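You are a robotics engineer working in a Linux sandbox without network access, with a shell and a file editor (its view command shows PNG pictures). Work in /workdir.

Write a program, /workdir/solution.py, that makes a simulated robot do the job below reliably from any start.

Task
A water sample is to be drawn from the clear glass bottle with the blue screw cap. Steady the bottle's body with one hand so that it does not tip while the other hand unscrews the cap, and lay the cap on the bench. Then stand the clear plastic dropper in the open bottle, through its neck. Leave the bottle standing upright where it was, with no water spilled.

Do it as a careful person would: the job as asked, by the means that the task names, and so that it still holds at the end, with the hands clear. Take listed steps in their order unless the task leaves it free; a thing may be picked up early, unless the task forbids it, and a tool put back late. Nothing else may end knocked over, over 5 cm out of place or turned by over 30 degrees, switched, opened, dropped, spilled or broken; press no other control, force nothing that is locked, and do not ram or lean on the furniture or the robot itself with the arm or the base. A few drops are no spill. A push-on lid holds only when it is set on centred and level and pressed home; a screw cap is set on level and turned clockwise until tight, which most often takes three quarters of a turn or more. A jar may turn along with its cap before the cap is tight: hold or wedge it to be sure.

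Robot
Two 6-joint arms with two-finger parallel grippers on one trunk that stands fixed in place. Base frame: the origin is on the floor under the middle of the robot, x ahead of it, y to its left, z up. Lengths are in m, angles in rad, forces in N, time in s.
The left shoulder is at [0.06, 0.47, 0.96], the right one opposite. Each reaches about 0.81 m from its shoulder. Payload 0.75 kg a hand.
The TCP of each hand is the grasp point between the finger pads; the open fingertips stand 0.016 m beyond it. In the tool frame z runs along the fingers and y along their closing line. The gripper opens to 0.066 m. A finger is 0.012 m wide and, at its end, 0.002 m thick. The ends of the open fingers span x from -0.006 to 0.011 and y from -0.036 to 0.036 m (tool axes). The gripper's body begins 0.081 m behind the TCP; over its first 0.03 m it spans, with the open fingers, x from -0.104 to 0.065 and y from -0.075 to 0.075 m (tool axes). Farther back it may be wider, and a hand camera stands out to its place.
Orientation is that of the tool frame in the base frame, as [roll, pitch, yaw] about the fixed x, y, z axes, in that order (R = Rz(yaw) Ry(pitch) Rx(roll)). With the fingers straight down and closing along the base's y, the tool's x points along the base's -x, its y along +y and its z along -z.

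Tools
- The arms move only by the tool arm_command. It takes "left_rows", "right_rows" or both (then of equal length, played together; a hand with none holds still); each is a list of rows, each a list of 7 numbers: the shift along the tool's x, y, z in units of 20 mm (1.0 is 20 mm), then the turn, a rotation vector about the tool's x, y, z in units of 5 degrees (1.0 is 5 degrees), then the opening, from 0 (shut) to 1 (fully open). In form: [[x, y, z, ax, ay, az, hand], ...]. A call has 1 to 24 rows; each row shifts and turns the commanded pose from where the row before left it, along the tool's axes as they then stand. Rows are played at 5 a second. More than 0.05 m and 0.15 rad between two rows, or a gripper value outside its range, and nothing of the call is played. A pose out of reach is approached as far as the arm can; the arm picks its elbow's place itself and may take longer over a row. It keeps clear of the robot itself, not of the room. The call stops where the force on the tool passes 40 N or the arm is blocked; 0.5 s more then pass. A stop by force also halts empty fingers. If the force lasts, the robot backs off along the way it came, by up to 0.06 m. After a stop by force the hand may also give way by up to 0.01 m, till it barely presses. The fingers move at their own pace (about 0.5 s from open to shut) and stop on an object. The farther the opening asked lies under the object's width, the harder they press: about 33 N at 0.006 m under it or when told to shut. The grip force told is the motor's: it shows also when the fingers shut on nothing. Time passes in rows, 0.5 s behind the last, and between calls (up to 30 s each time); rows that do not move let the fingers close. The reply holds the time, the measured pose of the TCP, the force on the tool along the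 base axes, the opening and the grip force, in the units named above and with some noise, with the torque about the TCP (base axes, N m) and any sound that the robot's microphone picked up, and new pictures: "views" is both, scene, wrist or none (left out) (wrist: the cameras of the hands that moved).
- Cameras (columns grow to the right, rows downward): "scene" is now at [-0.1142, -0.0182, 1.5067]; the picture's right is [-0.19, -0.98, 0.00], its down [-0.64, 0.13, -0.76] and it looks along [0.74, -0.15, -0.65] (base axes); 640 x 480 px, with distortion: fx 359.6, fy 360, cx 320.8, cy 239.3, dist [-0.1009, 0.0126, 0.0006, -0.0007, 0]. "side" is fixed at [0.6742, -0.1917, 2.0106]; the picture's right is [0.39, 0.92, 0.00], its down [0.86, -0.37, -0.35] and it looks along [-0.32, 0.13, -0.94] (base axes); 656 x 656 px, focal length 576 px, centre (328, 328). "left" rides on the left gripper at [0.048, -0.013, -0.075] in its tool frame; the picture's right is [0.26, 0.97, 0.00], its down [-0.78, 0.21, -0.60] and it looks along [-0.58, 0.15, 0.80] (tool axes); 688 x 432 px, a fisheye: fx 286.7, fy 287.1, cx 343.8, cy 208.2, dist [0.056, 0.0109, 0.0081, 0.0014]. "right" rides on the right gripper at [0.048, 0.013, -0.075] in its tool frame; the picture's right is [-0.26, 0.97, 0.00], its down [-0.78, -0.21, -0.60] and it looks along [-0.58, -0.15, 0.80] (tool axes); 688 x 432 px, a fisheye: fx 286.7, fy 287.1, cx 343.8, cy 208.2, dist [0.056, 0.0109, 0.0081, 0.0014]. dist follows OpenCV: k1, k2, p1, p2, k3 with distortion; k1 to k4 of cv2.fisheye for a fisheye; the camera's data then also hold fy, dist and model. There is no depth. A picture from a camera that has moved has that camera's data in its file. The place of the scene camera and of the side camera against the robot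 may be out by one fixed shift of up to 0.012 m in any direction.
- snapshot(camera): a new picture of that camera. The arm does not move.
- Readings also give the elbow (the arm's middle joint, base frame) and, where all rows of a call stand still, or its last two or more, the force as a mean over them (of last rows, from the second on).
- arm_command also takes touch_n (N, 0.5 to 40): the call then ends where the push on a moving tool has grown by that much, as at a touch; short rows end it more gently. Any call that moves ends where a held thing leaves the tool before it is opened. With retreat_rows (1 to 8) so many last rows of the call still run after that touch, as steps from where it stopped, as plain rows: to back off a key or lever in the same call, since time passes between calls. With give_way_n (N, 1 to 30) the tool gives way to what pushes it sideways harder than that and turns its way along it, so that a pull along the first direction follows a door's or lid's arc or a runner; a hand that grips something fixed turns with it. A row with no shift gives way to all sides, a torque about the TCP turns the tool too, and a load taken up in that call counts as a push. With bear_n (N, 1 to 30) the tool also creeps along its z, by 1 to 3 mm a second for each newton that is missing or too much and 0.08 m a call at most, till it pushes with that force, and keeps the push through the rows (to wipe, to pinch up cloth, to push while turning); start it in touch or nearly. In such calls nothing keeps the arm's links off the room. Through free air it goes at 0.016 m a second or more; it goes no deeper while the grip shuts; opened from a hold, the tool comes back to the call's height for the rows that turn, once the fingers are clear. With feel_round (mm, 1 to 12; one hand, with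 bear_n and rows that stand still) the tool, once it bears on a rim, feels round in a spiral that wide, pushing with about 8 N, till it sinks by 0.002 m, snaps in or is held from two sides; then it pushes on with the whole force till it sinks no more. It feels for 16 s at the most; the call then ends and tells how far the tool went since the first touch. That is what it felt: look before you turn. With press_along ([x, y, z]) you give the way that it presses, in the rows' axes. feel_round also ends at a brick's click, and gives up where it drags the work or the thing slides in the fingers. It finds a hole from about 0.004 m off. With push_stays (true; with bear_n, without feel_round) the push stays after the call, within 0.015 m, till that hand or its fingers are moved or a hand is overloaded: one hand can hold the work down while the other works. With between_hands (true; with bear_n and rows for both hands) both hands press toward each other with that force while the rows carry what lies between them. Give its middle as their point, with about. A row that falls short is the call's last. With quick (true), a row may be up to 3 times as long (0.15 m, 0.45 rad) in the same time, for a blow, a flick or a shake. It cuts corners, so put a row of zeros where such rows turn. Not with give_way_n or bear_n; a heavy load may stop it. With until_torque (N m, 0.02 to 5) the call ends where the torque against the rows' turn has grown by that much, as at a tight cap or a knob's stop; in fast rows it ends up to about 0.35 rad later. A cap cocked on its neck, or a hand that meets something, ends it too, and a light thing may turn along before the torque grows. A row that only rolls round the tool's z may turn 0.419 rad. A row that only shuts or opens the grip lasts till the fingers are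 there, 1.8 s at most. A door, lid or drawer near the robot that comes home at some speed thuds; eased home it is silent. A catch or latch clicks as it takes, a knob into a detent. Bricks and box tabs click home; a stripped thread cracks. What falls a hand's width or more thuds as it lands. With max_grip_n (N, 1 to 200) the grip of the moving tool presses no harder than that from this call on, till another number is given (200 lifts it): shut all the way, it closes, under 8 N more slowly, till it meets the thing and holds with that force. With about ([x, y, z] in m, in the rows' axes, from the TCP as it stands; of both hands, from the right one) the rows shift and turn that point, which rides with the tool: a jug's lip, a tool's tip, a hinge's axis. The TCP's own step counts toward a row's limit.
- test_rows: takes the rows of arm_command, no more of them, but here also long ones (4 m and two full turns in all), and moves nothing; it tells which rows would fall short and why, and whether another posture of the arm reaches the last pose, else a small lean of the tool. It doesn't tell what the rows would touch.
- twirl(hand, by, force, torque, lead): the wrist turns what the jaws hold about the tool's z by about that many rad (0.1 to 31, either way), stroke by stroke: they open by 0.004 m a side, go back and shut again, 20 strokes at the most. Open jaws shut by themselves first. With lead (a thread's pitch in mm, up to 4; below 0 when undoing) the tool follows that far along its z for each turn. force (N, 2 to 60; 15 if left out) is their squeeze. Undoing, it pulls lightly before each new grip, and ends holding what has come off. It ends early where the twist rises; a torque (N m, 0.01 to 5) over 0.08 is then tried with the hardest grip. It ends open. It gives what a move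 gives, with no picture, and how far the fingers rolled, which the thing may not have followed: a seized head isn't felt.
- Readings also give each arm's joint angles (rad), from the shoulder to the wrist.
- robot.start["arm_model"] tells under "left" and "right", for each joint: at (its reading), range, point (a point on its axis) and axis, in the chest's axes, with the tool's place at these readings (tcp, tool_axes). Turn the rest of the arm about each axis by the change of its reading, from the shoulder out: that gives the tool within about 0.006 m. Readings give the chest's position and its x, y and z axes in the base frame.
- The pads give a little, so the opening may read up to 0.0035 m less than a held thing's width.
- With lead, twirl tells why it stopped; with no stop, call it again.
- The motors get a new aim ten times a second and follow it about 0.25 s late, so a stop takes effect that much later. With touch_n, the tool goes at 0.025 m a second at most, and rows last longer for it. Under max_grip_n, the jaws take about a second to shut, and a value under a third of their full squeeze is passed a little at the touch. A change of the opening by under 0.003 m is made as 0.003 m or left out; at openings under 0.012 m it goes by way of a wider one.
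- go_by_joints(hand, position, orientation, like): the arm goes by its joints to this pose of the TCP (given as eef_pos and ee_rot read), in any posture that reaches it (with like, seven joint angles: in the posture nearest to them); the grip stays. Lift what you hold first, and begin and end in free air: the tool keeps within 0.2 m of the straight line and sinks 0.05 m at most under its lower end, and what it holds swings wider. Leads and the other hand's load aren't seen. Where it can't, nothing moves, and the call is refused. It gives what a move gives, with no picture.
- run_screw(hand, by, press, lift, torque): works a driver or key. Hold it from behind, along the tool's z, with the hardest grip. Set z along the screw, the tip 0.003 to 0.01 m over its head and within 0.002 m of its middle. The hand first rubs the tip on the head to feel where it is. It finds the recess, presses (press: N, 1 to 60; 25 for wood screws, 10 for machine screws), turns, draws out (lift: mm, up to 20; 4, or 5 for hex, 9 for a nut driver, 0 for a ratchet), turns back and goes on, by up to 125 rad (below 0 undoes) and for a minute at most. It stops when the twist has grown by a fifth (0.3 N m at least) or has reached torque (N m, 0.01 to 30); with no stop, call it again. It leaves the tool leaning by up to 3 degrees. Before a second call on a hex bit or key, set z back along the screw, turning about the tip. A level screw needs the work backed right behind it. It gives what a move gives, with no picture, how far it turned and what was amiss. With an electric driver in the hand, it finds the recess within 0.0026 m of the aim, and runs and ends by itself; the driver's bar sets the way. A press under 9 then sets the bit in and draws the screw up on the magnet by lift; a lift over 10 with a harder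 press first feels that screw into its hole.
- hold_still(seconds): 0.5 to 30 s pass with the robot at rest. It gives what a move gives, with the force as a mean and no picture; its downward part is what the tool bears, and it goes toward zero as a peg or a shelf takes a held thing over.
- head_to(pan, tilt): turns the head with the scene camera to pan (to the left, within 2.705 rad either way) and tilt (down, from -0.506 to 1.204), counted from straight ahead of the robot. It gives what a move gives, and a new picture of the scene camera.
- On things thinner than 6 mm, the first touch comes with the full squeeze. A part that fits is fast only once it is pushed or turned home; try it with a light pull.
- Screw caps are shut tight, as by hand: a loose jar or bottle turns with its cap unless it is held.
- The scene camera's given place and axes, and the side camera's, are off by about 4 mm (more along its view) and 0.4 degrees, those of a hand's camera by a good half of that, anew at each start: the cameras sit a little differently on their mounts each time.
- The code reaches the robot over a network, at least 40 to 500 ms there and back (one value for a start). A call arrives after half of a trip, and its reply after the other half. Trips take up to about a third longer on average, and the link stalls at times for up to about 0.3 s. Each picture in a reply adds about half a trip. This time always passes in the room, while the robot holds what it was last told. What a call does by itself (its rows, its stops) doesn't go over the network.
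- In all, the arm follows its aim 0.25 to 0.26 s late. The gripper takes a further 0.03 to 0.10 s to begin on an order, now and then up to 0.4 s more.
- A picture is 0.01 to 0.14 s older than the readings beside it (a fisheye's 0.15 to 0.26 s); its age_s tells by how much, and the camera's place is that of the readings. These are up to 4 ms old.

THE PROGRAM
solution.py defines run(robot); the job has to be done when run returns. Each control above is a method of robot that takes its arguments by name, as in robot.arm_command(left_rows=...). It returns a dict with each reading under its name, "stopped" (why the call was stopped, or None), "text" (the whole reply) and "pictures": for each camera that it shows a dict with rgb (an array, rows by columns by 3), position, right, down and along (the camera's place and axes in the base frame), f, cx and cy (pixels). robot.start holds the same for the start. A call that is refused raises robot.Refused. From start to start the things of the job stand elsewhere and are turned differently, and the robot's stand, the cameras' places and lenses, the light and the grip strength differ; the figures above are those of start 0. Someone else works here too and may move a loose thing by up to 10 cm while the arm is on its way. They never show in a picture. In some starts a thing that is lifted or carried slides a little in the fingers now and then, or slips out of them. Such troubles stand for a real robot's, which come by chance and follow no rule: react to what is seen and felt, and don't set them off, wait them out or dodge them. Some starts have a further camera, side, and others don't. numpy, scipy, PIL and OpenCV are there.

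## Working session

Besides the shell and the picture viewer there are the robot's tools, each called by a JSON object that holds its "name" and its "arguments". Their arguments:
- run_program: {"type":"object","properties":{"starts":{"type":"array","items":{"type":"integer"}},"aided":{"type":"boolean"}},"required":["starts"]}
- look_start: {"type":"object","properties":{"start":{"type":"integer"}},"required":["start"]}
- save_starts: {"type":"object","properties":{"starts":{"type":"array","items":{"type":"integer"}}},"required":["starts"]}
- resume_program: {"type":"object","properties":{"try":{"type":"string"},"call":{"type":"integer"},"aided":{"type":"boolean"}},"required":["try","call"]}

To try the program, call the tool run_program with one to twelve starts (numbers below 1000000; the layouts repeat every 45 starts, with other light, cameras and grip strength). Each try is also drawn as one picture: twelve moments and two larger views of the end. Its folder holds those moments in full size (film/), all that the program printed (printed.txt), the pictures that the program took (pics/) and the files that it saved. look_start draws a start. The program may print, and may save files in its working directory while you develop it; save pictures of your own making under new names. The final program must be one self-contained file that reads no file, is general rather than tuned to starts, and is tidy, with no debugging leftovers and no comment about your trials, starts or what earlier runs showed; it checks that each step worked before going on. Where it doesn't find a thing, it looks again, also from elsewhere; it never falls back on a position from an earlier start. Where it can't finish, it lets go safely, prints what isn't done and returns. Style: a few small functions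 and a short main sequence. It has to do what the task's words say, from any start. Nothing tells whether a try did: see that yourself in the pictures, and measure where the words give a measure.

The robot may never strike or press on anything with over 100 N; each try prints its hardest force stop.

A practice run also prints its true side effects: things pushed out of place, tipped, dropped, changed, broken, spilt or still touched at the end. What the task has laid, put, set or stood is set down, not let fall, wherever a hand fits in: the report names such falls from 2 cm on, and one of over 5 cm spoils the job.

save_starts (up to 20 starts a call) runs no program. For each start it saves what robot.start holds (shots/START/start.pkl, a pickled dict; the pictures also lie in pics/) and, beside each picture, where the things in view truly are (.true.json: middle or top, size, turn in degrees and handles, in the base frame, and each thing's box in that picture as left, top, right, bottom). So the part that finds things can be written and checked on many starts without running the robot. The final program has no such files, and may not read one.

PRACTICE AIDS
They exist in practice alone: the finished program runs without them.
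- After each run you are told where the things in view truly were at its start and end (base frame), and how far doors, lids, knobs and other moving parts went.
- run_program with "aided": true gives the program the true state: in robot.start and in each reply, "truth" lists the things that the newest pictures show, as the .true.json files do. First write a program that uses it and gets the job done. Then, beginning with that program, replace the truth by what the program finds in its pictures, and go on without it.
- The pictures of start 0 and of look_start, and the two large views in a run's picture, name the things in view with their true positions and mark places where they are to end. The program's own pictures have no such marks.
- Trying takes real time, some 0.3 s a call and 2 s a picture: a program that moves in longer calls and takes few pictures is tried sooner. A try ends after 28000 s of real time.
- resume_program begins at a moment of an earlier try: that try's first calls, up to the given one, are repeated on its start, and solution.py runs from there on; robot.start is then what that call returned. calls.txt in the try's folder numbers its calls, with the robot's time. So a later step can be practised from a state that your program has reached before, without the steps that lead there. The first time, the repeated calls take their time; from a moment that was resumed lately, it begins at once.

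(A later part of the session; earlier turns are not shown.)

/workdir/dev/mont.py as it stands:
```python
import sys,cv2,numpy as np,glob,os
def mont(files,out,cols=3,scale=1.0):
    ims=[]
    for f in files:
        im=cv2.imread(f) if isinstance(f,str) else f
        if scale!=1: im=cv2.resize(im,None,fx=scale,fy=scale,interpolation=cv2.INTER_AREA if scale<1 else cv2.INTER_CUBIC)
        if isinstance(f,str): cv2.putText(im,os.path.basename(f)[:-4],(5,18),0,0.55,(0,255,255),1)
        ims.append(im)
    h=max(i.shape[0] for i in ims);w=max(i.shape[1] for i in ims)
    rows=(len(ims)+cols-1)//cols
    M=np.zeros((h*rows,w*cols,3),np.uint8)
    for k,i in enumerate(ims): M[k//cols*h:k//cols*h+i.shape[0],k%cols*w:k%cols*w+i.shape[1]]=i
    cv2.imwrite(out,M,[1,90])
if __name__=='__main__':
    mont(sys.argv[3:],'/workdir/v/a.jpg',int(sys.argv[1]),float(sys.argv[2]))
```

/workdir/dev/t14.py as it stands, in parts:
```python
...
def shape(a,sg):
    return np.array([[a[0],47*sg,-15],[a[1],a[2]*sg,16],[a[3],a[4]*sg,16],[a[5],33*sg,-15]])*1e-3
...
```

{"name": "run_program", "arguments": {"starts": [1,2,3,5,6,8], "aided": true}}

```text
start 1: the program ran to its end; ended at 209 s after 107 calls; force stops 0; side effects: none; picture: runs/009_start1/film.png
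truly, at the start (base frame, m): lab bottle middle [0.506, 0.038, 0.978], turned 149.0 degrees; dropper middle [0.416, -0.122, 0.917], turned 160.0 degrees; bench scale tare button middle [0.534, 0.495, 0.929], slid to -0.0 (shut 0.0, open 0.002); sampling spoon middle [0.586, 0.374, 0.914], turned 5.0 degrees; bench scale middle [0.62, 0.55, 0.919], turned -90.0 degrees; nail brush middle [0.58, 0.28, 0.927], turned 0.0 degrees; soil core middle [0.562, 0.742, 0.939], turned -91.0 degrees
truly, at the end (base frame, m): lab bottle middle [0.508, 0.044, 0.978], turned 143.0 degrees; dropper middle [0.504, 0.045, 0.991], turned 78.0 degrees; bench scale tare button middle [0.534, 0.495, 0.929], slid to -0.0 (shut 0.0, open 0.002); sampling spoon middle [0.586, 0.374, 0.914], turned 5.0 degrees; bench scale middle [0.62, 0.55, 0.919], turned -90.0 degrees; nail brush middle [0.58, 0.28, 0.927], turned 0.0 degrees; cap middle [0.417, 0.147, 0.923], turned -179.0 degrees; soil core middle [0.562, 0.742, 0.939], turned -91.0 degrees
truly, parts that move: bench scale tare button slides from 0 (shut) to 2 (open) mm: -0 at the start, -0 to -0 on the way, -0 at the end
6 -> 0.036
[69] r mv [ 0.48  -0.145  0.942] err [-0.3  1.1  1.1] [ 0.2 -0.  -0.2] w 0.036 F [3 2 6] b [ -3 -23   8   8  -9  -6] t 151.9
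[71] r mv [ 0.48  -0.145  0.93 ] err [-0.2  1.2 10.5] [ 0.7 -0.7 -0.1] w 0.0361 F [-4 -1 13] b [ -3 -23   8   8  -9  -6] t 153.9
[72]   r grip 0.000 -> 0.0114
[73] r mv [ 0.482 -0.147  0.967] err [ 1.7 -0.7  1.3] [-0.2 -0.2  0.2] w 0.0114 F [-4 -3 -8] b [ -1 -26  18  12 -15  -3] t 157.3
[75] r mv [ 0.423 -0.187  1.098] err [-2.   1.8  1.9] [ 0.3 -0.1  0. ] w 0.0114 F [-2  0 -9] b [ -6 -21  17   9 -13  -8] t 160.7
[78] r travel [ 0.492 -0.021  1.213]  w 0.0117 F [0 0 4] b [ -2 -24  11  15  -3 -15] t 173.1
      dq [ -3.   3.   6. -27. -10.  14.]
[79] r mv [ 0.489 -0.019  1.22 ] err [ 0.9  0.  -1.2] [-0.6 -0.1 -0.4] w 0.0117 F [ 2  0 -7] b [ -4 -24  12  15   7 -15] t 174.3
[83] r mv [0.543 0.024 1.202] err [ 0.6  0.2 -4.5] [-1.   0.2  0.1] w 0.0117 F [18 12  3] b [ -2 -32  20  15  -2 -15] t 178.0
[86] r mv [0.526 0.029 1.204] err [-0.2 -0.6 -1.8] [-0.4 -0.1 -0.1] w 0.0117 F [-14 -12  -2] b [  2 -25   3  15  -4 -12] t 180.6
[88] r mv [0.509 0.037 1.205] err [-0.3  0.1 -0.6] [-0.4 -0.3 -0.1] w 0.0117 F [19 15  4] b [  1 -23   1  15  -1 -10] t 182.3
true offset [ 0.    -0.008 -0.164] {'name': 'dropper', 'centre': [0.508, 0.052, 1.142], 'size': [0.155, 0.013, 0.014], 'yaw': 72.0, 'tilt': 94, 'foot_top_z': [1.064, 1.22]}
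[90] r mv [0.509 0.03  1.207] err [-0.5  1.4  0.5] [-0.3 -0.3  0.1] w 0.0117 F [19 16  3] b [ -1 -26  10  15  -1 -15] t 183.5
true offset [ 0.    -0.001 -0.164] {'name': 'dropper', 'centre': [0.508, 0.045, 1.142], 'size': [0.155, 0.013, 0.014], 'yaw': 75.0, 'tilt': 94, 'foot_top_z': [1.064, 1.22]}
[92] r mv [0.509 0.027 1.205] err [-0.1 -0.1 -1. ] [-0.5 -0.1 -0.2] w 0.0117 F [18 18  4] b [ -3 -24   8  15   4 -15] t 184.8
[94] r mv [0.511 0.026 1.135] err [ 1.1 -1.  -0.6] [-0.3 -0.4 -0.2] w 0.0117 F [2 3 6] b [ -3 -24   7  15   6  -9] t 188.3
[97] r mv [0.509 0.028 1.061] err [-0.4  0.2 -2.8] [-0.   0.2  0.2] w 0.0117 F [-14 -11   2] b [  0 -22   1  15   9  -6] t 193.0
[99]   r grip 0.040 -> 0.0396
[100] r mv [0.498 0.001 1.106] err [-0.1  1.4  2.2] [ 0.1 -0.1  0.2] w 0.0396 F [15 12 -2] b [ -1 -23  10  15  11 -15] t 197.0
[101]   r grip 0.066 -> 0.0657
[103] r mv [ 0.484 -0.028  1.219] err [-2.7  0.  -1.7] [-0.3 -0.2  0.2] w 0.0657 F [-2  1 -8] b [ -4 -16  -3  11  10  -2] t 201.3
[106] r travel [ 0.286 -0.464  1.164]  w 0.0657 F [2 0 6] b [ -1 -14   8  -3  -3  -6] t 209.0
      dq [ -2.  -2. -11.  13.  14.   4.]

start 2: the program crashed; ended at 51 s after 26 calls; force stops 0; side effects: lab bottle was pushed out of place; picture: runs/009_start2/film.png
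truly, at the start (base frame, m): lab bottle middle [0.569, -0.119, 0.978], turned 94.0 degrees; dropper middle [0.499, -0.015, 0.917], turned 24.0 degrees; bench scale tare button middle [0.534, 0.395, 0.929], slid to -0.0 (shut 0.0, open 0.002); soil core middle [0.562, 0.642, 0.939], turned -91.0 degrees; bench scale middle [0.62, 0.45, 0.919], turned -90.0 degrees; soil core middle [0.562, 0.72, 0.939], turned -98.0 degrees; soil core middle [0.638, 0.642, 0.939], turned -70.0 degrees; sampling spoon middle [0.586, 0.274, 0.914], turned 5.0 degrees
truly, at the end (base frame, m): lab bottle middle [0.433, -0.18, 0.978], turned 100.0 degrees; dropper middle [0.499, -0.015, 0.917], turned 24.0 degrees; cap middle [0.433, -0.18, 1.039], turned 100.0 degrees; sponge middle [0.57, 0.08, 0.926]; nail brush middle [0.58, 0.18, 0.927], turned 0.0 degrees; rubber stamp middle [0.73, -0.07, 0.948], turned -80.0 degrees; sampling spoon middle [0.586, 0.274, 0.914], turned 5.0 degrees; ink pad middle [0.69, -0.27, 0.916], turned -96.0 degrees
truly, parts that move: bench scale tare button slides from 0 (shut) to 2 (open) mm: -0 at the start, -0 to -0 on the way, -0 at the end
6   0   0] t 12.6
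[8]   bottle [ 0.57  -0.106  1.039] mount [-0.617 -2.127  2.33 ] shift 0.2 twist [ 1.7  1.  -1.3] lab bottle [0.569, -0.119, 0.978] yaw 94.0 tilt 0;
[10] r mv [ 0.516 -0.144  0.982] err [-0.4 -0.4 -1.3] [-0.3 -0.1  0.1] w 0.066 F [ -1   2 -10] b [  1 -18  -8 -15   7  15] t 16.3
[11]   bottle [ 0.57  -0.106  1.039] mount [-0.617 -2.127  2.33 ] shift 0.2 twist [-0.   0.2 -2.3] lab bottle [0.569, -0.119, 0.978] yaw 94.0 tilt 0;
[12] r mv [ 0.524 -0.136  0.984] err [0.2 0.6 1. ] [-0.6 -0.1  0.5] w 0.066 F [-13  -9   0] b [  2 -17  -3   6  -4   8] t 18.0
[13] r mv [ 0.56  -0.114  0.985] err [ 1.2 -1.1  1.6] [-0.   0.  -0.2] w 0.066 F [-16  -9   2] b [  2 -17  -3   6  -4   8] t 21.1
[14]   r grip 0.000 -> 0.0652
[16] r mv [ 0.41  -0.187  0.985] err [ 1.5 -0.9  1.8] [ 0.2 -0.  -0.1] w 0.0648 F [12 12 -8] b [  2 -17  -3   6  -4   8] t 30.1
[17]   r grip 0.066 -> 0.066
[18] r mv [ 0.38  -0.209  0.99 ] err [1.  0.2 7.2] [ 0.9 -0.8 -0.1] w 0.066 F [12  7 -6] b [ 4 -4  0  9  1  3] t 33.7
[19] r mv [ 0.332 -0.24   1.128] err [-3.4  2.2 -2.1] [ 0.2 -0.1  0.3] w 0.066 F [ 2  3 -9] b [-10   2 -13  15  11 -11] t 37.0
[20] r travel [ 0.301 -0.471  1.157]  w 0.066 F [-10   1 -13] b [  4  -8 -11   1   9   6] t 41.2
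      dq [-14.  10.  -2.  14.   2. -17.]
[21]   l grip 0.066 -> 0.066
[22] l travel [ 0.35  -0.026  1.104]  w 0.066 F [-8 13 -5] b [  0 -26  -2 -14   1   5] t 47.2
      dq [ 0. 26.  2. 14. -1. -5.]
[23]   bottle [ 0.392 -0.137  1.039] mount [ 2.62  -1.987 -4.036] shift -25.3 twist [0.9 1.3 0.1] lab bottle [0.433, -0.18, 0.978] yaw 100.0 tilt 0;
[25] l mv [ 0.339 -0.042  1.039] err [-0.6 -1.5 -0.5] [ 0.4 -0.2 -0. ] w 0.066 F [-6 15 -3] b [  5 -22   0 -15  -5  15] t 50.5
Traceback (most recent call last):
  File "solution.py", line 853, in run
    try: _run(robot)
         ~~~~^^^^^^^
  File "solution.py", line 807, in run
    job.take_bottle(holder)
    ~~~~~~~~~~~~~~~^^^^^^^^
  File "solution.py", line 650, in take_bottle
    self.sight_bottle(arm, 0.02)
    ~~~~~~~~~~~~~~~~~^^^^^^^^^^^
  File "solution.py", line 842, in g
    r=f(self,*a,**k); after(self,r,*a,**k); return r
  File "solution.py", line 635, in sight_bottle
    raise Failure("the bottle is not where it was seen")
<run_path>.Failure: the bottle is not where it was seen

start 3: the program crashed; ended at 49 s after 29 calls; force stops 0; side effects: lab bottle was pushed out of place; lab bottle is still touched; lab bottle/cap is still touched; picture: runs/009_start3/film.png
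truly, at the start (base frame, m): lab bottle middle [0.442, -0.071, 0.978], turned -7.0 degrees; dropper middle [0.324, -0.253, 0.917], turned 37.0 degrees; bench scale tare button middle [0.534, 0.445, 0.929], slid to -0.0 (shut 0.0, open 0.002); bench scale middle [0.62, 0.5, 0.919], turned -90.0 degrees; soil core middle [0.562, 0.692, 0.939], turned -91.0 degrees; sampling spoon middle [0.586, 0.324, 0.914], turned 5.0 degrees; nail brush middle [0.58, 0.23, 0.927], turned 0.0 degrees; cap middle [0.442, -0.071, 1.039], turned -7.0 degrees
truly, at the end (base frame, m): lab bottle middle [0.375, -0.114, 0.98], turned 52.0 degrees; dropper middle [0.324, -0.253, 0.917], turned 37.0 degrees; cap middle [0.37, -0.11, 1.041], turned 59.0 degrees; sponge middle [0.57, 0.13, 0.926]; ink pad middle [0.69, -0.22, 0.916], turned -96.0 degrees; rubber stamp middle [0.73, -0.02, 0.948], turned -80.0 degrees; nail brush middle [0.58, 0.23, 0.927], turned 0.0 degrees
truly, parts that move: bench scale tare button slides from 0 (shut) to 2 (open) mm: -0 at the start, -0 to -0 on the way, -0 at the end
47 -0.08   1.039] mount [-0.043  0.814  0.796] shift -4.5 twist [-1.3  0.4  0.5] lab bottle [0.442, -0.071, 0.978] yaw -7.0 tilt 0;
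[11] l mv [ 0.411 -0.025  0.981] err [ 0.8  1.8 -1.6] [-0.2 -0.2  0.2] w 0.066 F [ 1 -3  5] b [ -3 -20  -6  -4   3  -7] t 16.4
[12]   bottle [ 0.451 -0.077  1.039] mount [-0.043  0.814  0.796] shift -4.5 twist [-1.2  0.5  0.1] lab bottle [0.442, -0.071, 0.978] yaw -7.0 tilt 0;
[13] l mv [ 0.419 -0.033  0.984] err [-0.2 -0.4  1.1] [-0.1  0.2  0.3] w 0.066 F [-9 12  1] b [ -1 -19  -3  15  -1 -15] t 17.9
[14] l mv [ 0.444 -0.067  0.984] err [ 0.7 -0.2  1.1] [ 0.1 -0.1  0.2] w 0.066 F [-12  14   2] b [ -1 -19  -3  15  -1 -15] t 20.9
[15]   l grip 0.000 -> 0.0652
[16] l mv [ 0.352 -0.075  0.984] err [4.1 0.7 1.1] [ 0.2 -0.5 -0. ] w 0.0643 F [  9 -15  -4] b [ -1 -19  -3  15  -1 -15] t 26.4
[17] r travel [ 0.32  -0.15   1.123]  w 0.066 F [-12 -15 -12] b [ -8 -17   1   9  -1  -5] t 30.2
      dq [ 8. 17. -1. -9.  1.  5.]
[18]   bottle [ 0.36  -0.089  1.039] mount [-2.186 -0.141  2.049] shift 6.1 twist [ 2.1  0.9 -0.1] lab bottle [0.359, -0.099, 0.978] yaw -9.0 tilt 0;
[20] r mv [ 0.361 -0.088  1.085] err [ 0.8  1.2 -0.4] [-0.1 -0.1  0. ] w 0.066 F [-4 -5 -1] b [ -6 -22   3   9  -1  -2] t 33.0
[21]   bottle [ 0.358 -0.09   1.039] mount [-2.137 -0.117  2.621] shift 3.2 twist [2.5 0.8 0.1] lab bottle [0.358, -0.099, 0.978] yaw -9.0 tilt 0;
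[24] r mv [ 0.358 -0.089  1.089] err [0.6 1.6 4.3] [ 0.7 -0.5  0.3] w 0.066 F [ 2  4 -3] b [ -6 -21  13   8 -10   2] t 42.0
[25]   bottle [ 0.358 -0.087  1.039] mount [-2.137 -0.117  2.621] shift 3.4 twist [ 3.2  0.3 -0.1] lab bottle [0.357, -0.098, 0.978] yaw -9.0 tilt 0;
[27] r mv [ 0.358 -0.089  1.046] err [ 0.4 -0.2  0.1] [ 0.  -0.1  0.3] w 0.066 F [-14 -19 -10] b [ -5 -18  -4  14   2  -1] t 45.4
[28]   r grip 0.000 -> 0.0446
[29] STOP arm_command stopped in row 6 (left hand): the held thing left the tool; the commanded pose is now the 
Traceback (most recent call last):
  File "solution.py", line 853, in run
    try: _run(robot)
         ~~~~^^^^^^^
  File "solution.py", line 808, in run
    job.unscrew(twister)
    ~~~~~~~~~~~^^^^^^^^^
  File "solution.py", line 704, in unscrew
    raise Failure("the bottle slipped from the hand")
<run_path>.Failure: the bottle slipped from the hand

start 5: the program crashed; ended at 70 s after 33 calls; force stops 0; side effects: lab bottle was pushed out of place; picture: runs/009_start5/film.png
truly, at the start (base frame, m): lab bottle middle [0.581, -0.107, 0.978], turned -24.0 degrees; dropper middle [0.428, 0.096, 0.917], turned 117.0 degrees; bench scale tare button middle [0.534, 0.495, 0.929], slid to -0.0 (shut 0.0, open 0.002); sampling spoon middle [0.586, 0.374, 0.914], turned 5.0 degrees; bench scale middle [0.62, 0.55, 0.919], turned -90.0 degrees; nail brush middle [0.58, 0.28, 0.927], turned 0.0 degrees; soil core middle [0.562, 0.742, 0.939], turned -91.0 degrees
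truly, at the end (base frame, m): lab bottle middle [0.431, -0.2, 0.978], turned -2.0 degrees; dropper middle [0.428, 0.096, 0.917], turned 117.0 degrees; cap middle [0.431, -0.2, 1.039], turned -2.0 degrees; ink pad middle [0.69, -0.17, 0.916], turned -96.0 degrees; rubber stamp middle [0.73, 0.03, 0.948], turned -80.0 degrees; sponge middle [0.57, 0.18, 0.926]
truly, parts that move: bench scale tare button slides from 0 (shut) to 2 (open) mm: -0 at the start, -0 to -0 on the way, -0 at the end
  -0.  -0.2] w 0.066 F [-11  -6   3] b [ -3 -17  -2 -15 -12  15] t 19.0
[12] r mv [ 0.584 -0.114  0.984] err [-0.6 -0.2  1.4] [ 0.3 -0.4 -0.2] w 0.066 F [-13 -11   0] b [ -3 -17  -2 -15 -12  15] t 22.2
[13]   r grip 0.000 -> 0.0651
[15] r mv [ 0.4   -0.179  0.983] err [-0.4 -0.9 -0.4] [-0.4 -0.3  0.5] w 0.0651 F [11 10 -8] b [ -3 -17  -2 -15 -12  15] t 32.6
[16]   r grip 0.066 -> 0.066
[17] r mv [ 0.372 -0.205  0.991] err [-0.1 -0.5  8.4] [ 1.  -1.2  0.2] w 0.066 F [ 9  8 -7] b [ 2  1 -5 -1  3  6] t 36.5
[18] r mv [ 0.33  -0.243  1.13 ] err [-1.2 -1.2  0.5] [-0.  -0.2 -0. ] w 0.066 F [ 1  3 -9] b [ 1  8 -9  4  3  3] t 39.8
[19] r travel [ 0.315 -0.475  1.154]  w 0.066 F [ -9   1 -11] b [ -1 -11   2   2   0  -3] t 44.3
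      dq [  2.  19. -12.   2.   3.   6.]
[20]   l grip 0.066 -> 0.066
[21] l travel [ 0.336 -0.014  1.106]  w 0.066 F [-6 14 -5] b [  4 -18  -9 -14   0   7] t 50.2
      dq [-4. 18.  9. 14. -0. -7.]
[22]   bottle [ 0.427 -0.151  1.039] mount [-2.147  3.432 -0.284] shift -5.9 twist [ 0.9 -6.5 -2.7] lab bottle [0.41, -0.159, 0.978] yaw -21.0 tilt 0;
[24] l mv [ 0.372 -0.056  1.038] err [ 0.4 -0.3 -2.1] [-0.  -0.1  0.1] w 0.066 F [ 11 -19   2] b [  2 -25   0 -15  -4  11] t 54.8
[25]   bottle [ 0.429 -0.155  1.039] mount [-2.147  3.432 -0.284] shift -5.1 twist [ 0.8 -6.4 -3.6] lab bottle [0.41, -0.159, 0.978] yaw -21.0 tilt 0;
[28] l mv [ 0.396 -0.099  0.981] err [-1.9 -0.4 -1.9] [ 0.8 -0.4  0.6] w 0.066 F [ 10 -14  -5] b [ -1 -22  -2  15 -11 -15] t 60.8
[29]   bottle [ 0.431 -0.154  1.039] mount [-2.147  3.432 -0.284] shift -5.1 twist [ 1.1 -6.9 -3.1] lab bottle [0.41, -0.159, 0.978] yaw -21.0 tilt 0;
[31] l mv [ 0.404 -0.107  0.984] err [ 0.2 -0.6  1.3] [-0.1 -0.2  0.8] w 0.066 F [-7 10  1] b [ -1 -20  -2   2  -3  -6] t 64.0
[32] l mv [ 0.428 -0.141  0.982] err [ 3.3  1.6 -0.9] [ 0.2 -0.1  0.5] w 0.066 F [-14  22   0] b [ -1 -20  -2   2  -3  -6] t 67.2
[33]   l grip 0.000 -> 0.0
Traceback (most recent call last):
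  File "solution.py", line 853, in run
    try: _run(robot)
         ~~~~^^^^^^^
  File "solution.py", line 807, in run
    job.take_bottle(holder)
    ~~~~~~~~~~~~~~~^^^^^^^^
  File "solution.py", line 657, in take_bottle
    raise Failure("the bottle is not in the hand")
<run_path>.Failure: the bottle is not in the hand

start 6: the program crashed; ended at 17 s after 11 calls; force stops 0; side effects: none; picture: runs/009_start6/film.png
truly, at the start (base frame, m): lab bottle middle [0.494, -0.036, 0.978], turned -178.0 degrees; dropper middle [0.373, -0.026, 0.917], turned -66.0 degrees; bench scale tare button middle [0.534, 0.545, 0.929], slid to -0.0 (shut 0.0, open 0.002); nail brush middle [0.58, 0.33, 0.927], turned 0.0 degrees; sampling spoon middle [0.586, 0.424, 0.914], turned 5.0 degrees; bench scale middle [0.62, 0.6, 0.919], turned -90.0 degrees; sponge middle [0.57, 0.23, 0.926]
truly, at the end (base frame, m): lab bottle middle [0.494, -0.036, 0.978], turned -178.0 degrees; dropper middle [0.373, -0.026, 0.917], turned -66.0 degrees; cap middle [0.494, -0.036, 1.039], turned -178.0 degrees; ink pad middle [0.69, -0.12, 0.916], turned -96.0 degrees; rubber stamp middle [0.73, 0.08, 0.948], turned -80.0 degrees; sponge middle [0.57, 0.23, 0.926]; bench scale tare button middle [0.534, 0.545, 0.929], slid to -0.0 (shut 0.0, open 0.002); nail brush middle [0.58, 0.33, 0.927], turned 0.0 degrees; sampling spoon middle [0.586, 0.424, 0.914], turned 5.0 degrees; bench scale middle [0.62, 0.6, 0.919], turned -90.0 degrees
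truly, parts that move: bench scale tare button slides from 0 (shut) to 2 (open) mm: -0 at the start, -0 to -0 on the way, -0 at the end
   dropper score 0.53
[2]   dropper (array([ 0.388, -0.03 ,  0.916]), 291) dropper [0.373, -0.026, 0.917] yaw -66.0 tilt 0;
[0.38  0.12  1.039] right right
[3]   r grip 0.066 -> 0.066
[4] r travel [ 0.39  -0.156  1.111]  w 0.066 F [2 0 8] b [ -7 -16  -4  15  -1 -12] t 8.7
      dq [  7.  16.   4. -17.   1.  12.]
[5]   bottle [ 0.496 -0.026  1.039] mount [-0.181  0.248  0.083] shift 4.3 twist [-1.3  0.7  1.2] lab bottle [0.494, -0.036, 0.978] yaw -178.0 tilt 0;
[7] r mv [ 0.422 -0.107  1.043] err [ 1.  -1.4  2.5] [-0.2 -0.7  0. ] w 0.066 F [11 12 -1] b [ -2 -14  -1  15  -1 -15] t 12.7
[8]   bottle [ 0.496 -0.028  1.039] mount [-0.091 -0.16   0.252] shift 0.1 twist [-1.8  0.   1. ] lab bottle [0.494, -0.036, 0.978] yaw -178.0 tilt 0;
[10] r mv [ 0.451 -0.075  0.984] err [-0.3  0.   1.2] [-0.1 -0.3  0.1] w 0.066 F [ 8  9 -4] b [ -2 -16  -1 -13  -3  15] t 16.4
Traceback (most recent call last):
  File "solution.py", line 853, in run
    try: _run(robot)
         ~~~~^^^^^^^
  File "solution.py", line 805, in run
    job.take_bottle(carrier)
    ~~~~~~~~~~~~~~~^^^^^^^^^
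  File "solution.py", line 652, in take_bottle
    self.sight_bottle(arm, 0.012, ranged=False)
    ~~~~~~~~~~~~~~~~~^^^^^^^^^^^^^^^^^^^^^^^^^^
  File "solution.py", line 842, in g
    r=f(self,*a,**k); after(self,r,*a,**k); return r
  File "solution.py", line 635, in sight_bottle
    raise Failure("the bottle is not where it was seen")
<run_path>.Failure: the bottle is not where it was seen

start 8: the program crashed; ended at 46 s after 24 calls; force stops 0; side effects: lab bottle was pushed out of place; lab bottle is still touched; picture: runs/009_start8/film.png
truly, at the start (base frame, m): lab bottle middle [0.521, 0.074, 0.978], turned 135.0 degrees; dropper middle [0.376, 0.081, 0.917], turned 50.0 degrees; bench scale tare button middle [0.584, 0.495, 0.929], slid to -0.0 (shut 0.0, open 0.002); nail brush middle [0.63, 0.28, 0.927], turned 0.0 degrees; sampling spoon middle [0.636, 0.374, 0.914], turned 5.0 degrees; bench scale middle [0.67, 0.55, 0.919], turned -90.0 degrees
truly, at the end (base frame, m): lab bottle middle [0.405, -0.135, 0.978], turned 117.0 degrees; dropper middle [0.376, 0.081, 0.917], turned 50.0 degrees; cap middle [0.405, -0.135, 1.039], turned 117.0 degrees; ink pad middle [0.74, -0.17, 0.916], turned -96.0 degrees; sponge middle [0.62, 0.18, 0.926]; rubber stamp middle [0.78, 0.03, 0.948], turned -80.0 degrees
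truly, parts that move: bench scale tare button slides from 0 (shut) to 2 (open) mm: -0 at the start, -0 to -0 on the way, -0 at the end
] t 11.0
[7]   bottle [0.525 0.069 1.039] mount [-1.851  0.064 -0.046] shift 1.2 twist [0.8 0.7 0.6] lab bottle [0.521, 0.074, 0.978] yaw 135.0 tilt 0;
[9] l mv [0.475 0.111 0.982] err [ 0.4 -0.5 -1.4] [ 0.  -0.3 -0.2] w 0.0659 F [-1  0  3] b [  0 -17  -5   2   1  -9] t 14.2
[10]   bottle [0.524 0.069 1.039] mount [-1.851  0.064 -0.046] shift 1.2 twist [-0.5  0.8  0.8] lab bottle [0.521, 0.074, 0.978] yaw 135.0 tilt 0;
[11] l mv [0.483 0.106 0.983] err [ 0.5  1.6 -0.3] [ 0.3  0.3 -0. ] w 0.0659 F [-10  10   0] b [ -4 -14  -4 -13 -10   3] t 15.8
[12] l mv [0.514 0.076 0.982] err [-0.6 -0.9 -0.8] [ 0.  -0.2  0.2] w 0.0659 F [-13  12   0] b [ -4 -14  -4 -13 -10   3] t 18.9
[13]   l grip 0.000 -> 0.0651
[15] l mv [ 0.391 -0.115  0.984] err [3.8 1.1 1.4] [-0.2 -0.1  0.4] w 0.0651 F [-8 17  2] b [ -4 -14  -4 -13 -10   3] t 29.9
[16] r travel [ 0.355 -0.185  1.121]  w 0.0659 F [-13 -14 -14] b [ -6 -12 -14   9   9   0] t 33.3
      dq [ 6. 12. 14. -9. -9.  0.]
[17]   bottle [ 0.402 -0.123  1.039] mount [-0.153  1.848  0.604] shift 5.5 twist [2.1 2.2 3.6] lab bottle [0.405, -0.134, 0.978] yaw 117.0 tilt 0;
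[19] r mv [ 0.402 -0.122  1.086] err [0.2 0.5 1.1] [ 0.2 -0.2 -0.2] w 0.0659 F [23 22 15] b [ -2 -23   8   7  -3   0] t 36.5
[20]   bottle [ 0.395 -0.125  1.039] mount [-0.668  1.927  0.654] shift 1.8 twist [2.  3.  3.7] lab bottle [0.405, -0.134, 0.978] yaw 117.0 tilt 0;
[23] r mv [ 0.395 -0.125  1.084] err [ 0.8 -0.2 -0.5] [-0.1  0.2  0.1] w 0.0659 F [-19 -19 -16] b [ -6 -19   3  10  -4  -2] t 45.5
Traceback (most recent call last):
  File "solution.py", line 853, in run
    try: _run(robot)
         ~~~~^^^^^^^
  File "solution.py", line 808, in run
    job.unscrew(twister)
    ~~~~~~~~~~~^^^^^^^^^
  File "solution.py", line 698, in unscrew
    self.centre_over_cap(arm, [middle + STROKE / 2, middle - STROKE / 2])
    ~~~~~~~~~~~~~~~~~~~~^^^^^^^^^^^^^^^^^^^^^^^^^^^^^^^^^^^^^^^^^^^^^^^^^
  File "solution.py", line 684, in centre_over_cap
    self.sight_bottle(arm, 0.02)
    ~~~~~~~~~~~~~~~~~^^^^^^^^^^^
  File "solution.py", line 842, in g
    r=f(self,*a,**k); after(self,r,*a,**k); return r
  File "solution.py", line 635, in sight_bottle
    raise Failure("the bottle is not where it was seen")
<run_path>.Failure: the bottle is not where it was seen
```

```bash
cd /workdir/runs; grep -v "^ *dq" 009_start2/printed.txt | head -14; grep "bottle\|grip" 009_start2/printed.txt | tail -12 | head -6; ls 009_start2/pics 009_start6/pics 009_start8/pics 009_start5/pics | grep png | tr '\n' ' '; cd ../dev; python3 mont.py 2 1 $(ls ../runs/009_start2/pics/*left.png | tail -2) $(ls ../runs/009_start6/pics/*right.png | tail -1) $(ls ../runs/009_start8/pics/*right.png | tail -1) $(ls ../runs/009_start5/pics/*left.png | tail -2)
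```

```text
   dropper score 0.46
[2]   dropper (array([ 0.5  , -0.022,  0.916]), 24) dropper [0.499, -0.015, 0.917] yaw 24.0 tilt 0;
[ 0.43  -0.17   1.039] right left
[3]   r grip 0.066 -> 0.066
[4] r travel [ 0.441 -0.22   1.112]  w 0.066 F [ 2 -1  8] b [ -7 -10  -7  11  -4  -1] t 8.7
[5]   bottle [ 0.573 -0.104  1.039] mount [-0.617 -2.127  2.33 ] shift 3.5 twist [2.2 1.2 0.1] lab bottle [0.569, -0.119, 0.978] yaw 94.0 tilt 0;
[7] r mv [ 0.486 -0.171  1.039] err [ 1.4 -0.9 -0.5] [-0.3 -0.   0.1] w 0.066 F [14  9 -2] b [  2 -16  -2   6   0   0] t 12.6
[8]   bottle [ 0.57  -0.106  1.039] mount [-0.617 -2.127  2.33 ] shift 0.2 twist [ 1.7  1.  -1.3] lab bottle [0.569, -0.119, 0.978] yaw 94.0 tilt 0;
[10] r mv [ 0.516 -0.144  0.982] err [-0.4 -0.4 -1.3] [-0.3 -0.1  0.1] w 0.066 F [ -1   2 -10] b [  1 -18  -8 -15   7  15] t 16.3
[11]   bottle [ 0.57  -0.106  1.039] mount [-0.617 -2.127  2.33 ] shift 0.2 twist [-0.   0.2 -2.3] lab bottle [0.569, -0.119, 0.978] yaw 94.0 tilt 0;
[12] r mv [ 0.524 -0.136  0.984] err [0.2 0.6 1. ] [-0.6 -0.1  0.5] w 0.066 F [-13  -9   0] b [  2 -17  -3   6  -4   8] t 18.0
[13] r mv [ 0.56  -0.114  0.985] err [ 1.2 -1.1  1.6] [-0.   0.  -0.2] w 0.066 F [-16  -9   2] b [  2 -17  -3   6  -4   8] t 21.1
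[14]   r grip 0.000 -> 0.0652
[16] r mv [ 0.41  -0.187  0.985] err [ 1.5 -0.9  1.8] [ 0.2 -0.  -0.1] w 0.0648 F [12 12 -8] b [  2 -17  -3   6  -4   8] t 30.1
[8]   bottle [ 0.57  -0.106  1.039] mount [-0.617 -2.127  2.33 ] shift 0.2 twist [ 1.7  1.  -1.3] lab bottle [0.569, -0.119, 0.978] yaw 94.0 tilt 0;
[11]   bottle [ 0.57  -0.106  1.039] mount [-0.617 -2.127  2.33 ] shift 0.2 twist [-0.   0.2 -2.3] lab bottle [0.569, -0.119, 0.978] yaw 94.0 tilt 0;
[14]   r grip 0.000 -> 0.0652
[17]   r grip 0.066 -> 0.066
[21]   l grip 0.066 -> 0.066
[23]   bottle [ 0.392 -0.137  1.039] mount [ 2.62  -1.987 -4.036] shift -25.3 twist [0.9 1.3 0.1] lab bottle [0.433, -0.18, 0.978] yaw 100.0 tilt 0;
000_left.png 000_right.png 000_scene.png 000_side.png 001_scene.png 002_scene.png 006_right.png 009_right.png 013_right.png 030_left.png 033_left.png 000_left.png 000_right.png 000_scene.png 000_side.png 001_scene.png 002_scene.png 006_right.png 009_right.png 012_right.png 029_left.png 032_left.png 037_left.png 000_left.png 000_right.png 000_scene.png 000_side.png 001_scene.png 002_scene.png 006_right.png 009_right.png 013_right.png 000_left.png 000_right.png 000_scene.png 000_side.png 001_scene.png 002_scene.png 006_left.png 008_left.png 012_left.png 022_right.png 025_right.png 030_right.png 
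```

View /workdir/v/a.jpg

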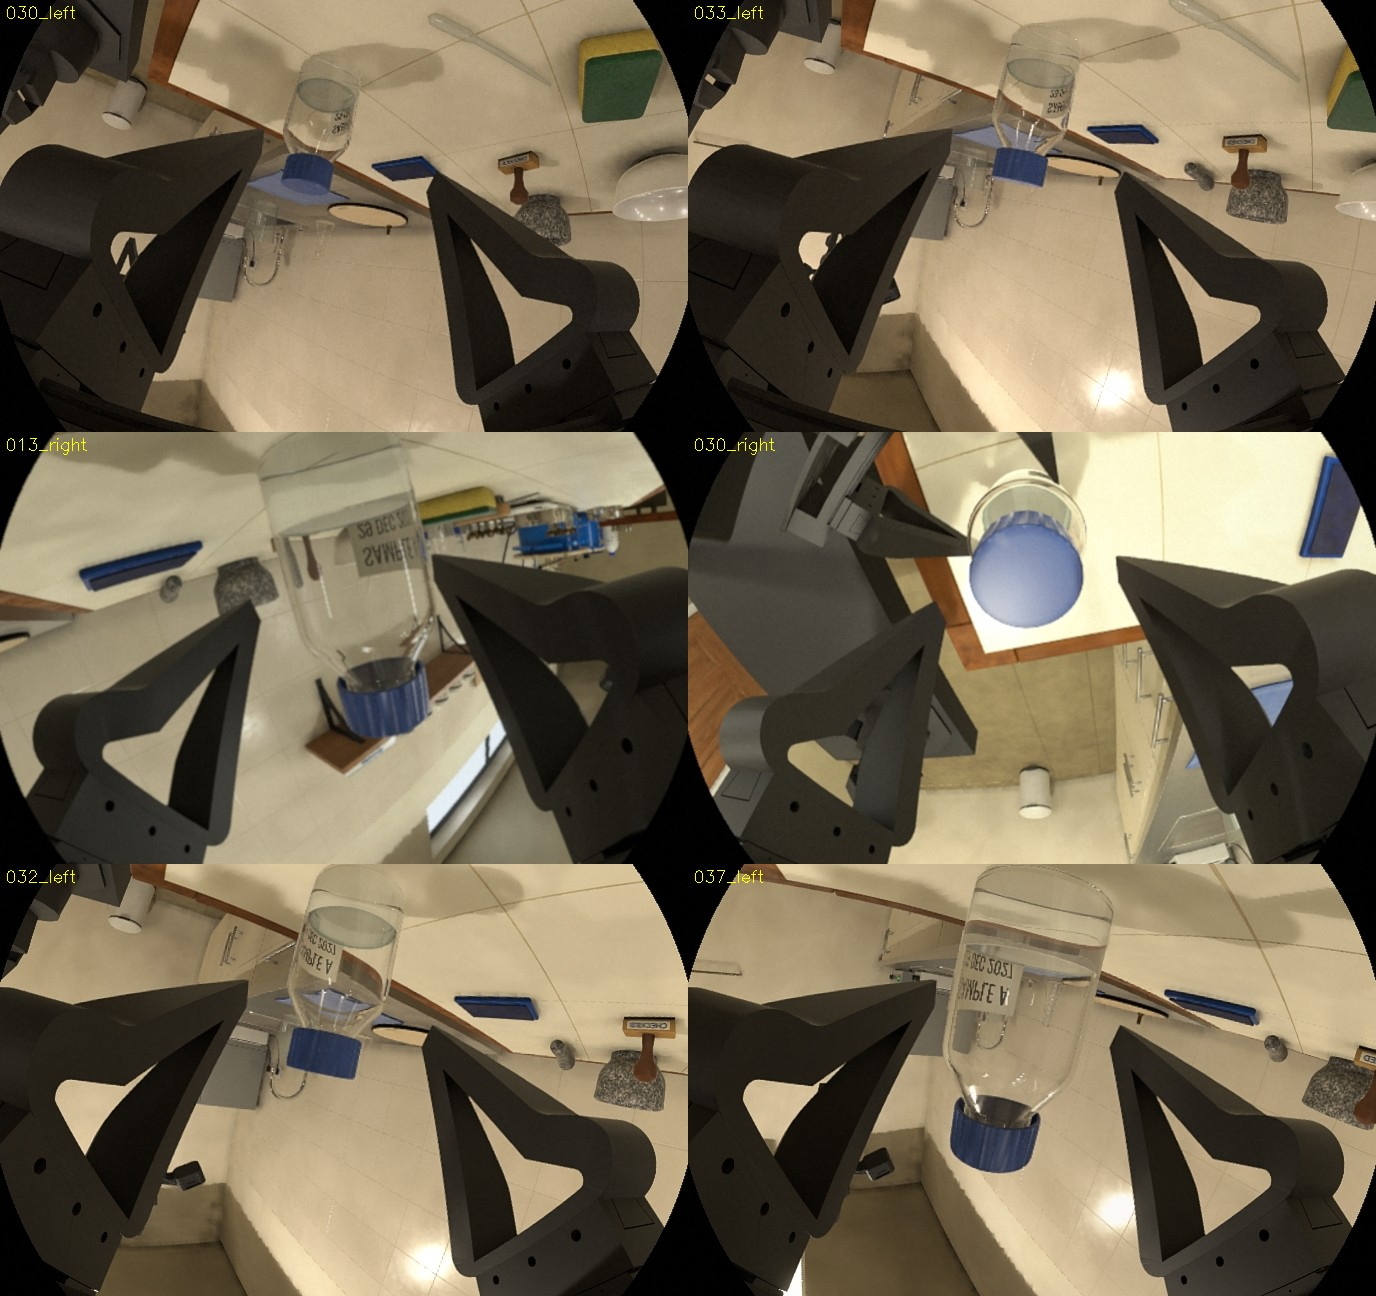

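```bash
cd /workdir/runs; ls 009_start1/film 009_start3/film; python3 - <<'E'
import cv2
print(cv2.imread('009_start1/film.png').shape)
E
ls 00[1-3]*
```

```text
009_start1/film:
00_0s.png
01_8s.png
02_27s.png
03_48s.png
04_65s.png
05_84s.png
06_98s.png
07_118s.png
08_143s.png
09_172s.png
10_195s.png
11_209s.png

009_start3/film:
00_0s.png
01_0s.png
02_1s.png
03_8s.png
04_14s.png
05_21s.png
06_21s.png
07_26s.png
08_32s.png
09_39s.png
10_44s.png
11_49s.png
(1000, 1280, 3)ls: cannot access '00[1-3]*': No such file or directory
```

View /workdir/runs/009_start3/film.png

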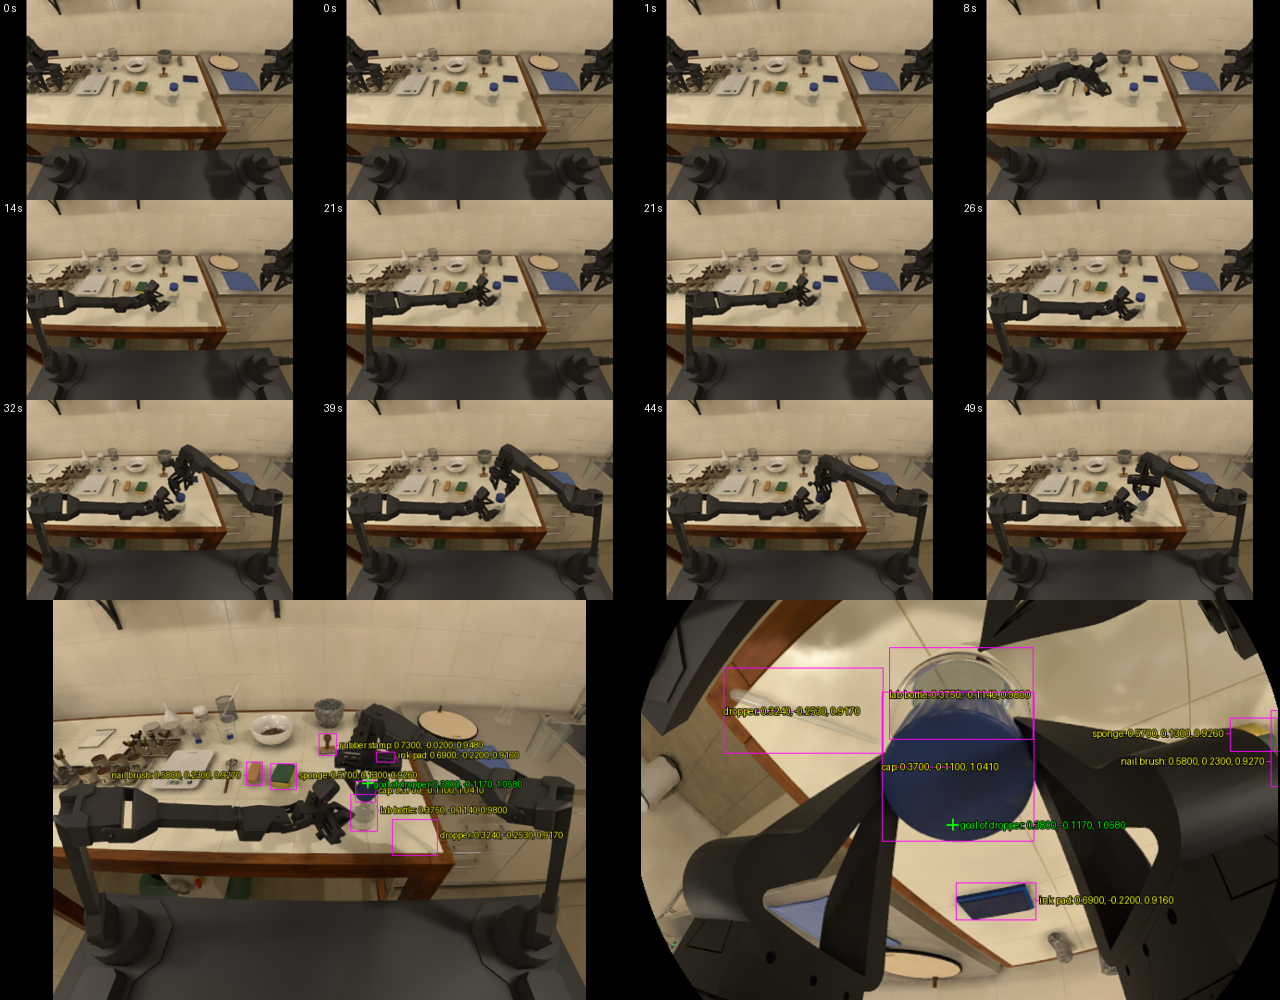

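```bash
cd /workdir/runs; python3 - <<'E'
import cv2,numpy as np
ims=[]
for f,box in (('009_start3/film/07_26s.png',(250,190,430,330)),('009_start3/film/10_44s.png',(250,140,470,330)),('009_start3/film/11_49s.png',(250,140,470,330)),('009_start1/film/04_65s.png',(200,100,460,330)),('009_start1/film/05_84s.png',(200,100,460,330)),('009_start1/film/10_195s.png',(200,100,460,330))):
    im=cv2.imread(f); print(im.shape); s=im.shape[1]/640
    x0,y0,x1,y1=[int(b*s) for b in box]; c=im[y0:y1,x0:x1]; c=cv2.resize(c,(620,int(620*c.shape[0]/c.shape[1])),interpolation=cv2.INTER_CUBIC)
    ims.append(np.clip((c/255.)**0.55*255,0,255).astype(np.uint8))
import sys; sys.path.insert(0,'../dev'); from mont import mont; mont(ims,'../v/a.jpg',3)
E
cat 009_start3/calls.txt | tail -5 | cut -c1-400
```

```text
(400, 640, 3)
(400, 640, 3)
(400, 640, 3)
(400, 640, 3)
(400, 640, 3)
(400, 640, 3)
25 42.0 s snapshot
26 44.2 s arm_command
27 45.4 s arm_command
28 46.8 s arm_command
29 48.8 s arm_command
```

View /workdir/v/a.jpg

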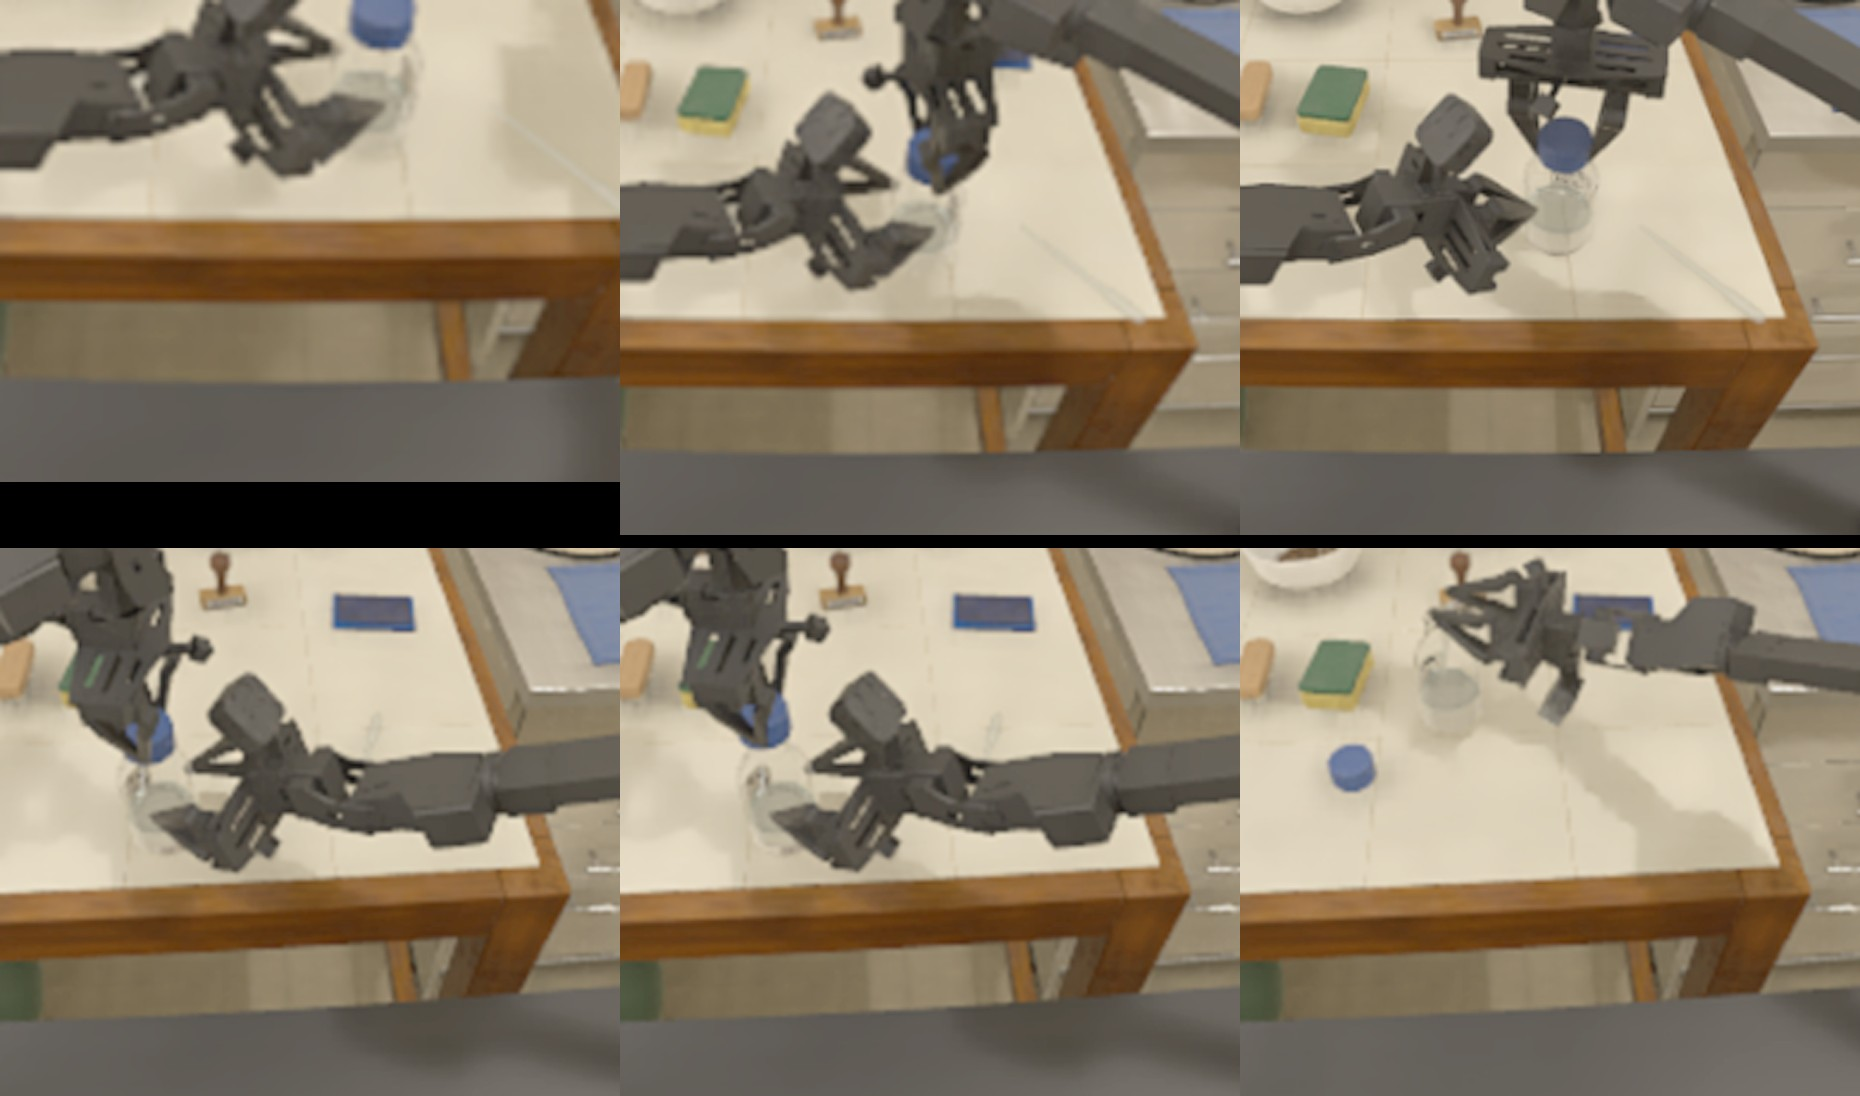

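```bash
cd /workdir/dev; ls ../runs/009_start1/pics | grep png | tail -14 | tr '\n' ' '; python3 mont.py 3 0.9 $(ls ../runs/009_start1/pics/*.png | tail -12)
```

```text
091_right.png 095_right.png 103_right.png 104_scene.png 107_right.png 110_right.png 112_right.png 114_right.png 117_right.png 119_right.png 122_right.png 127_right.png 129_right.png 133_scene.png 
```

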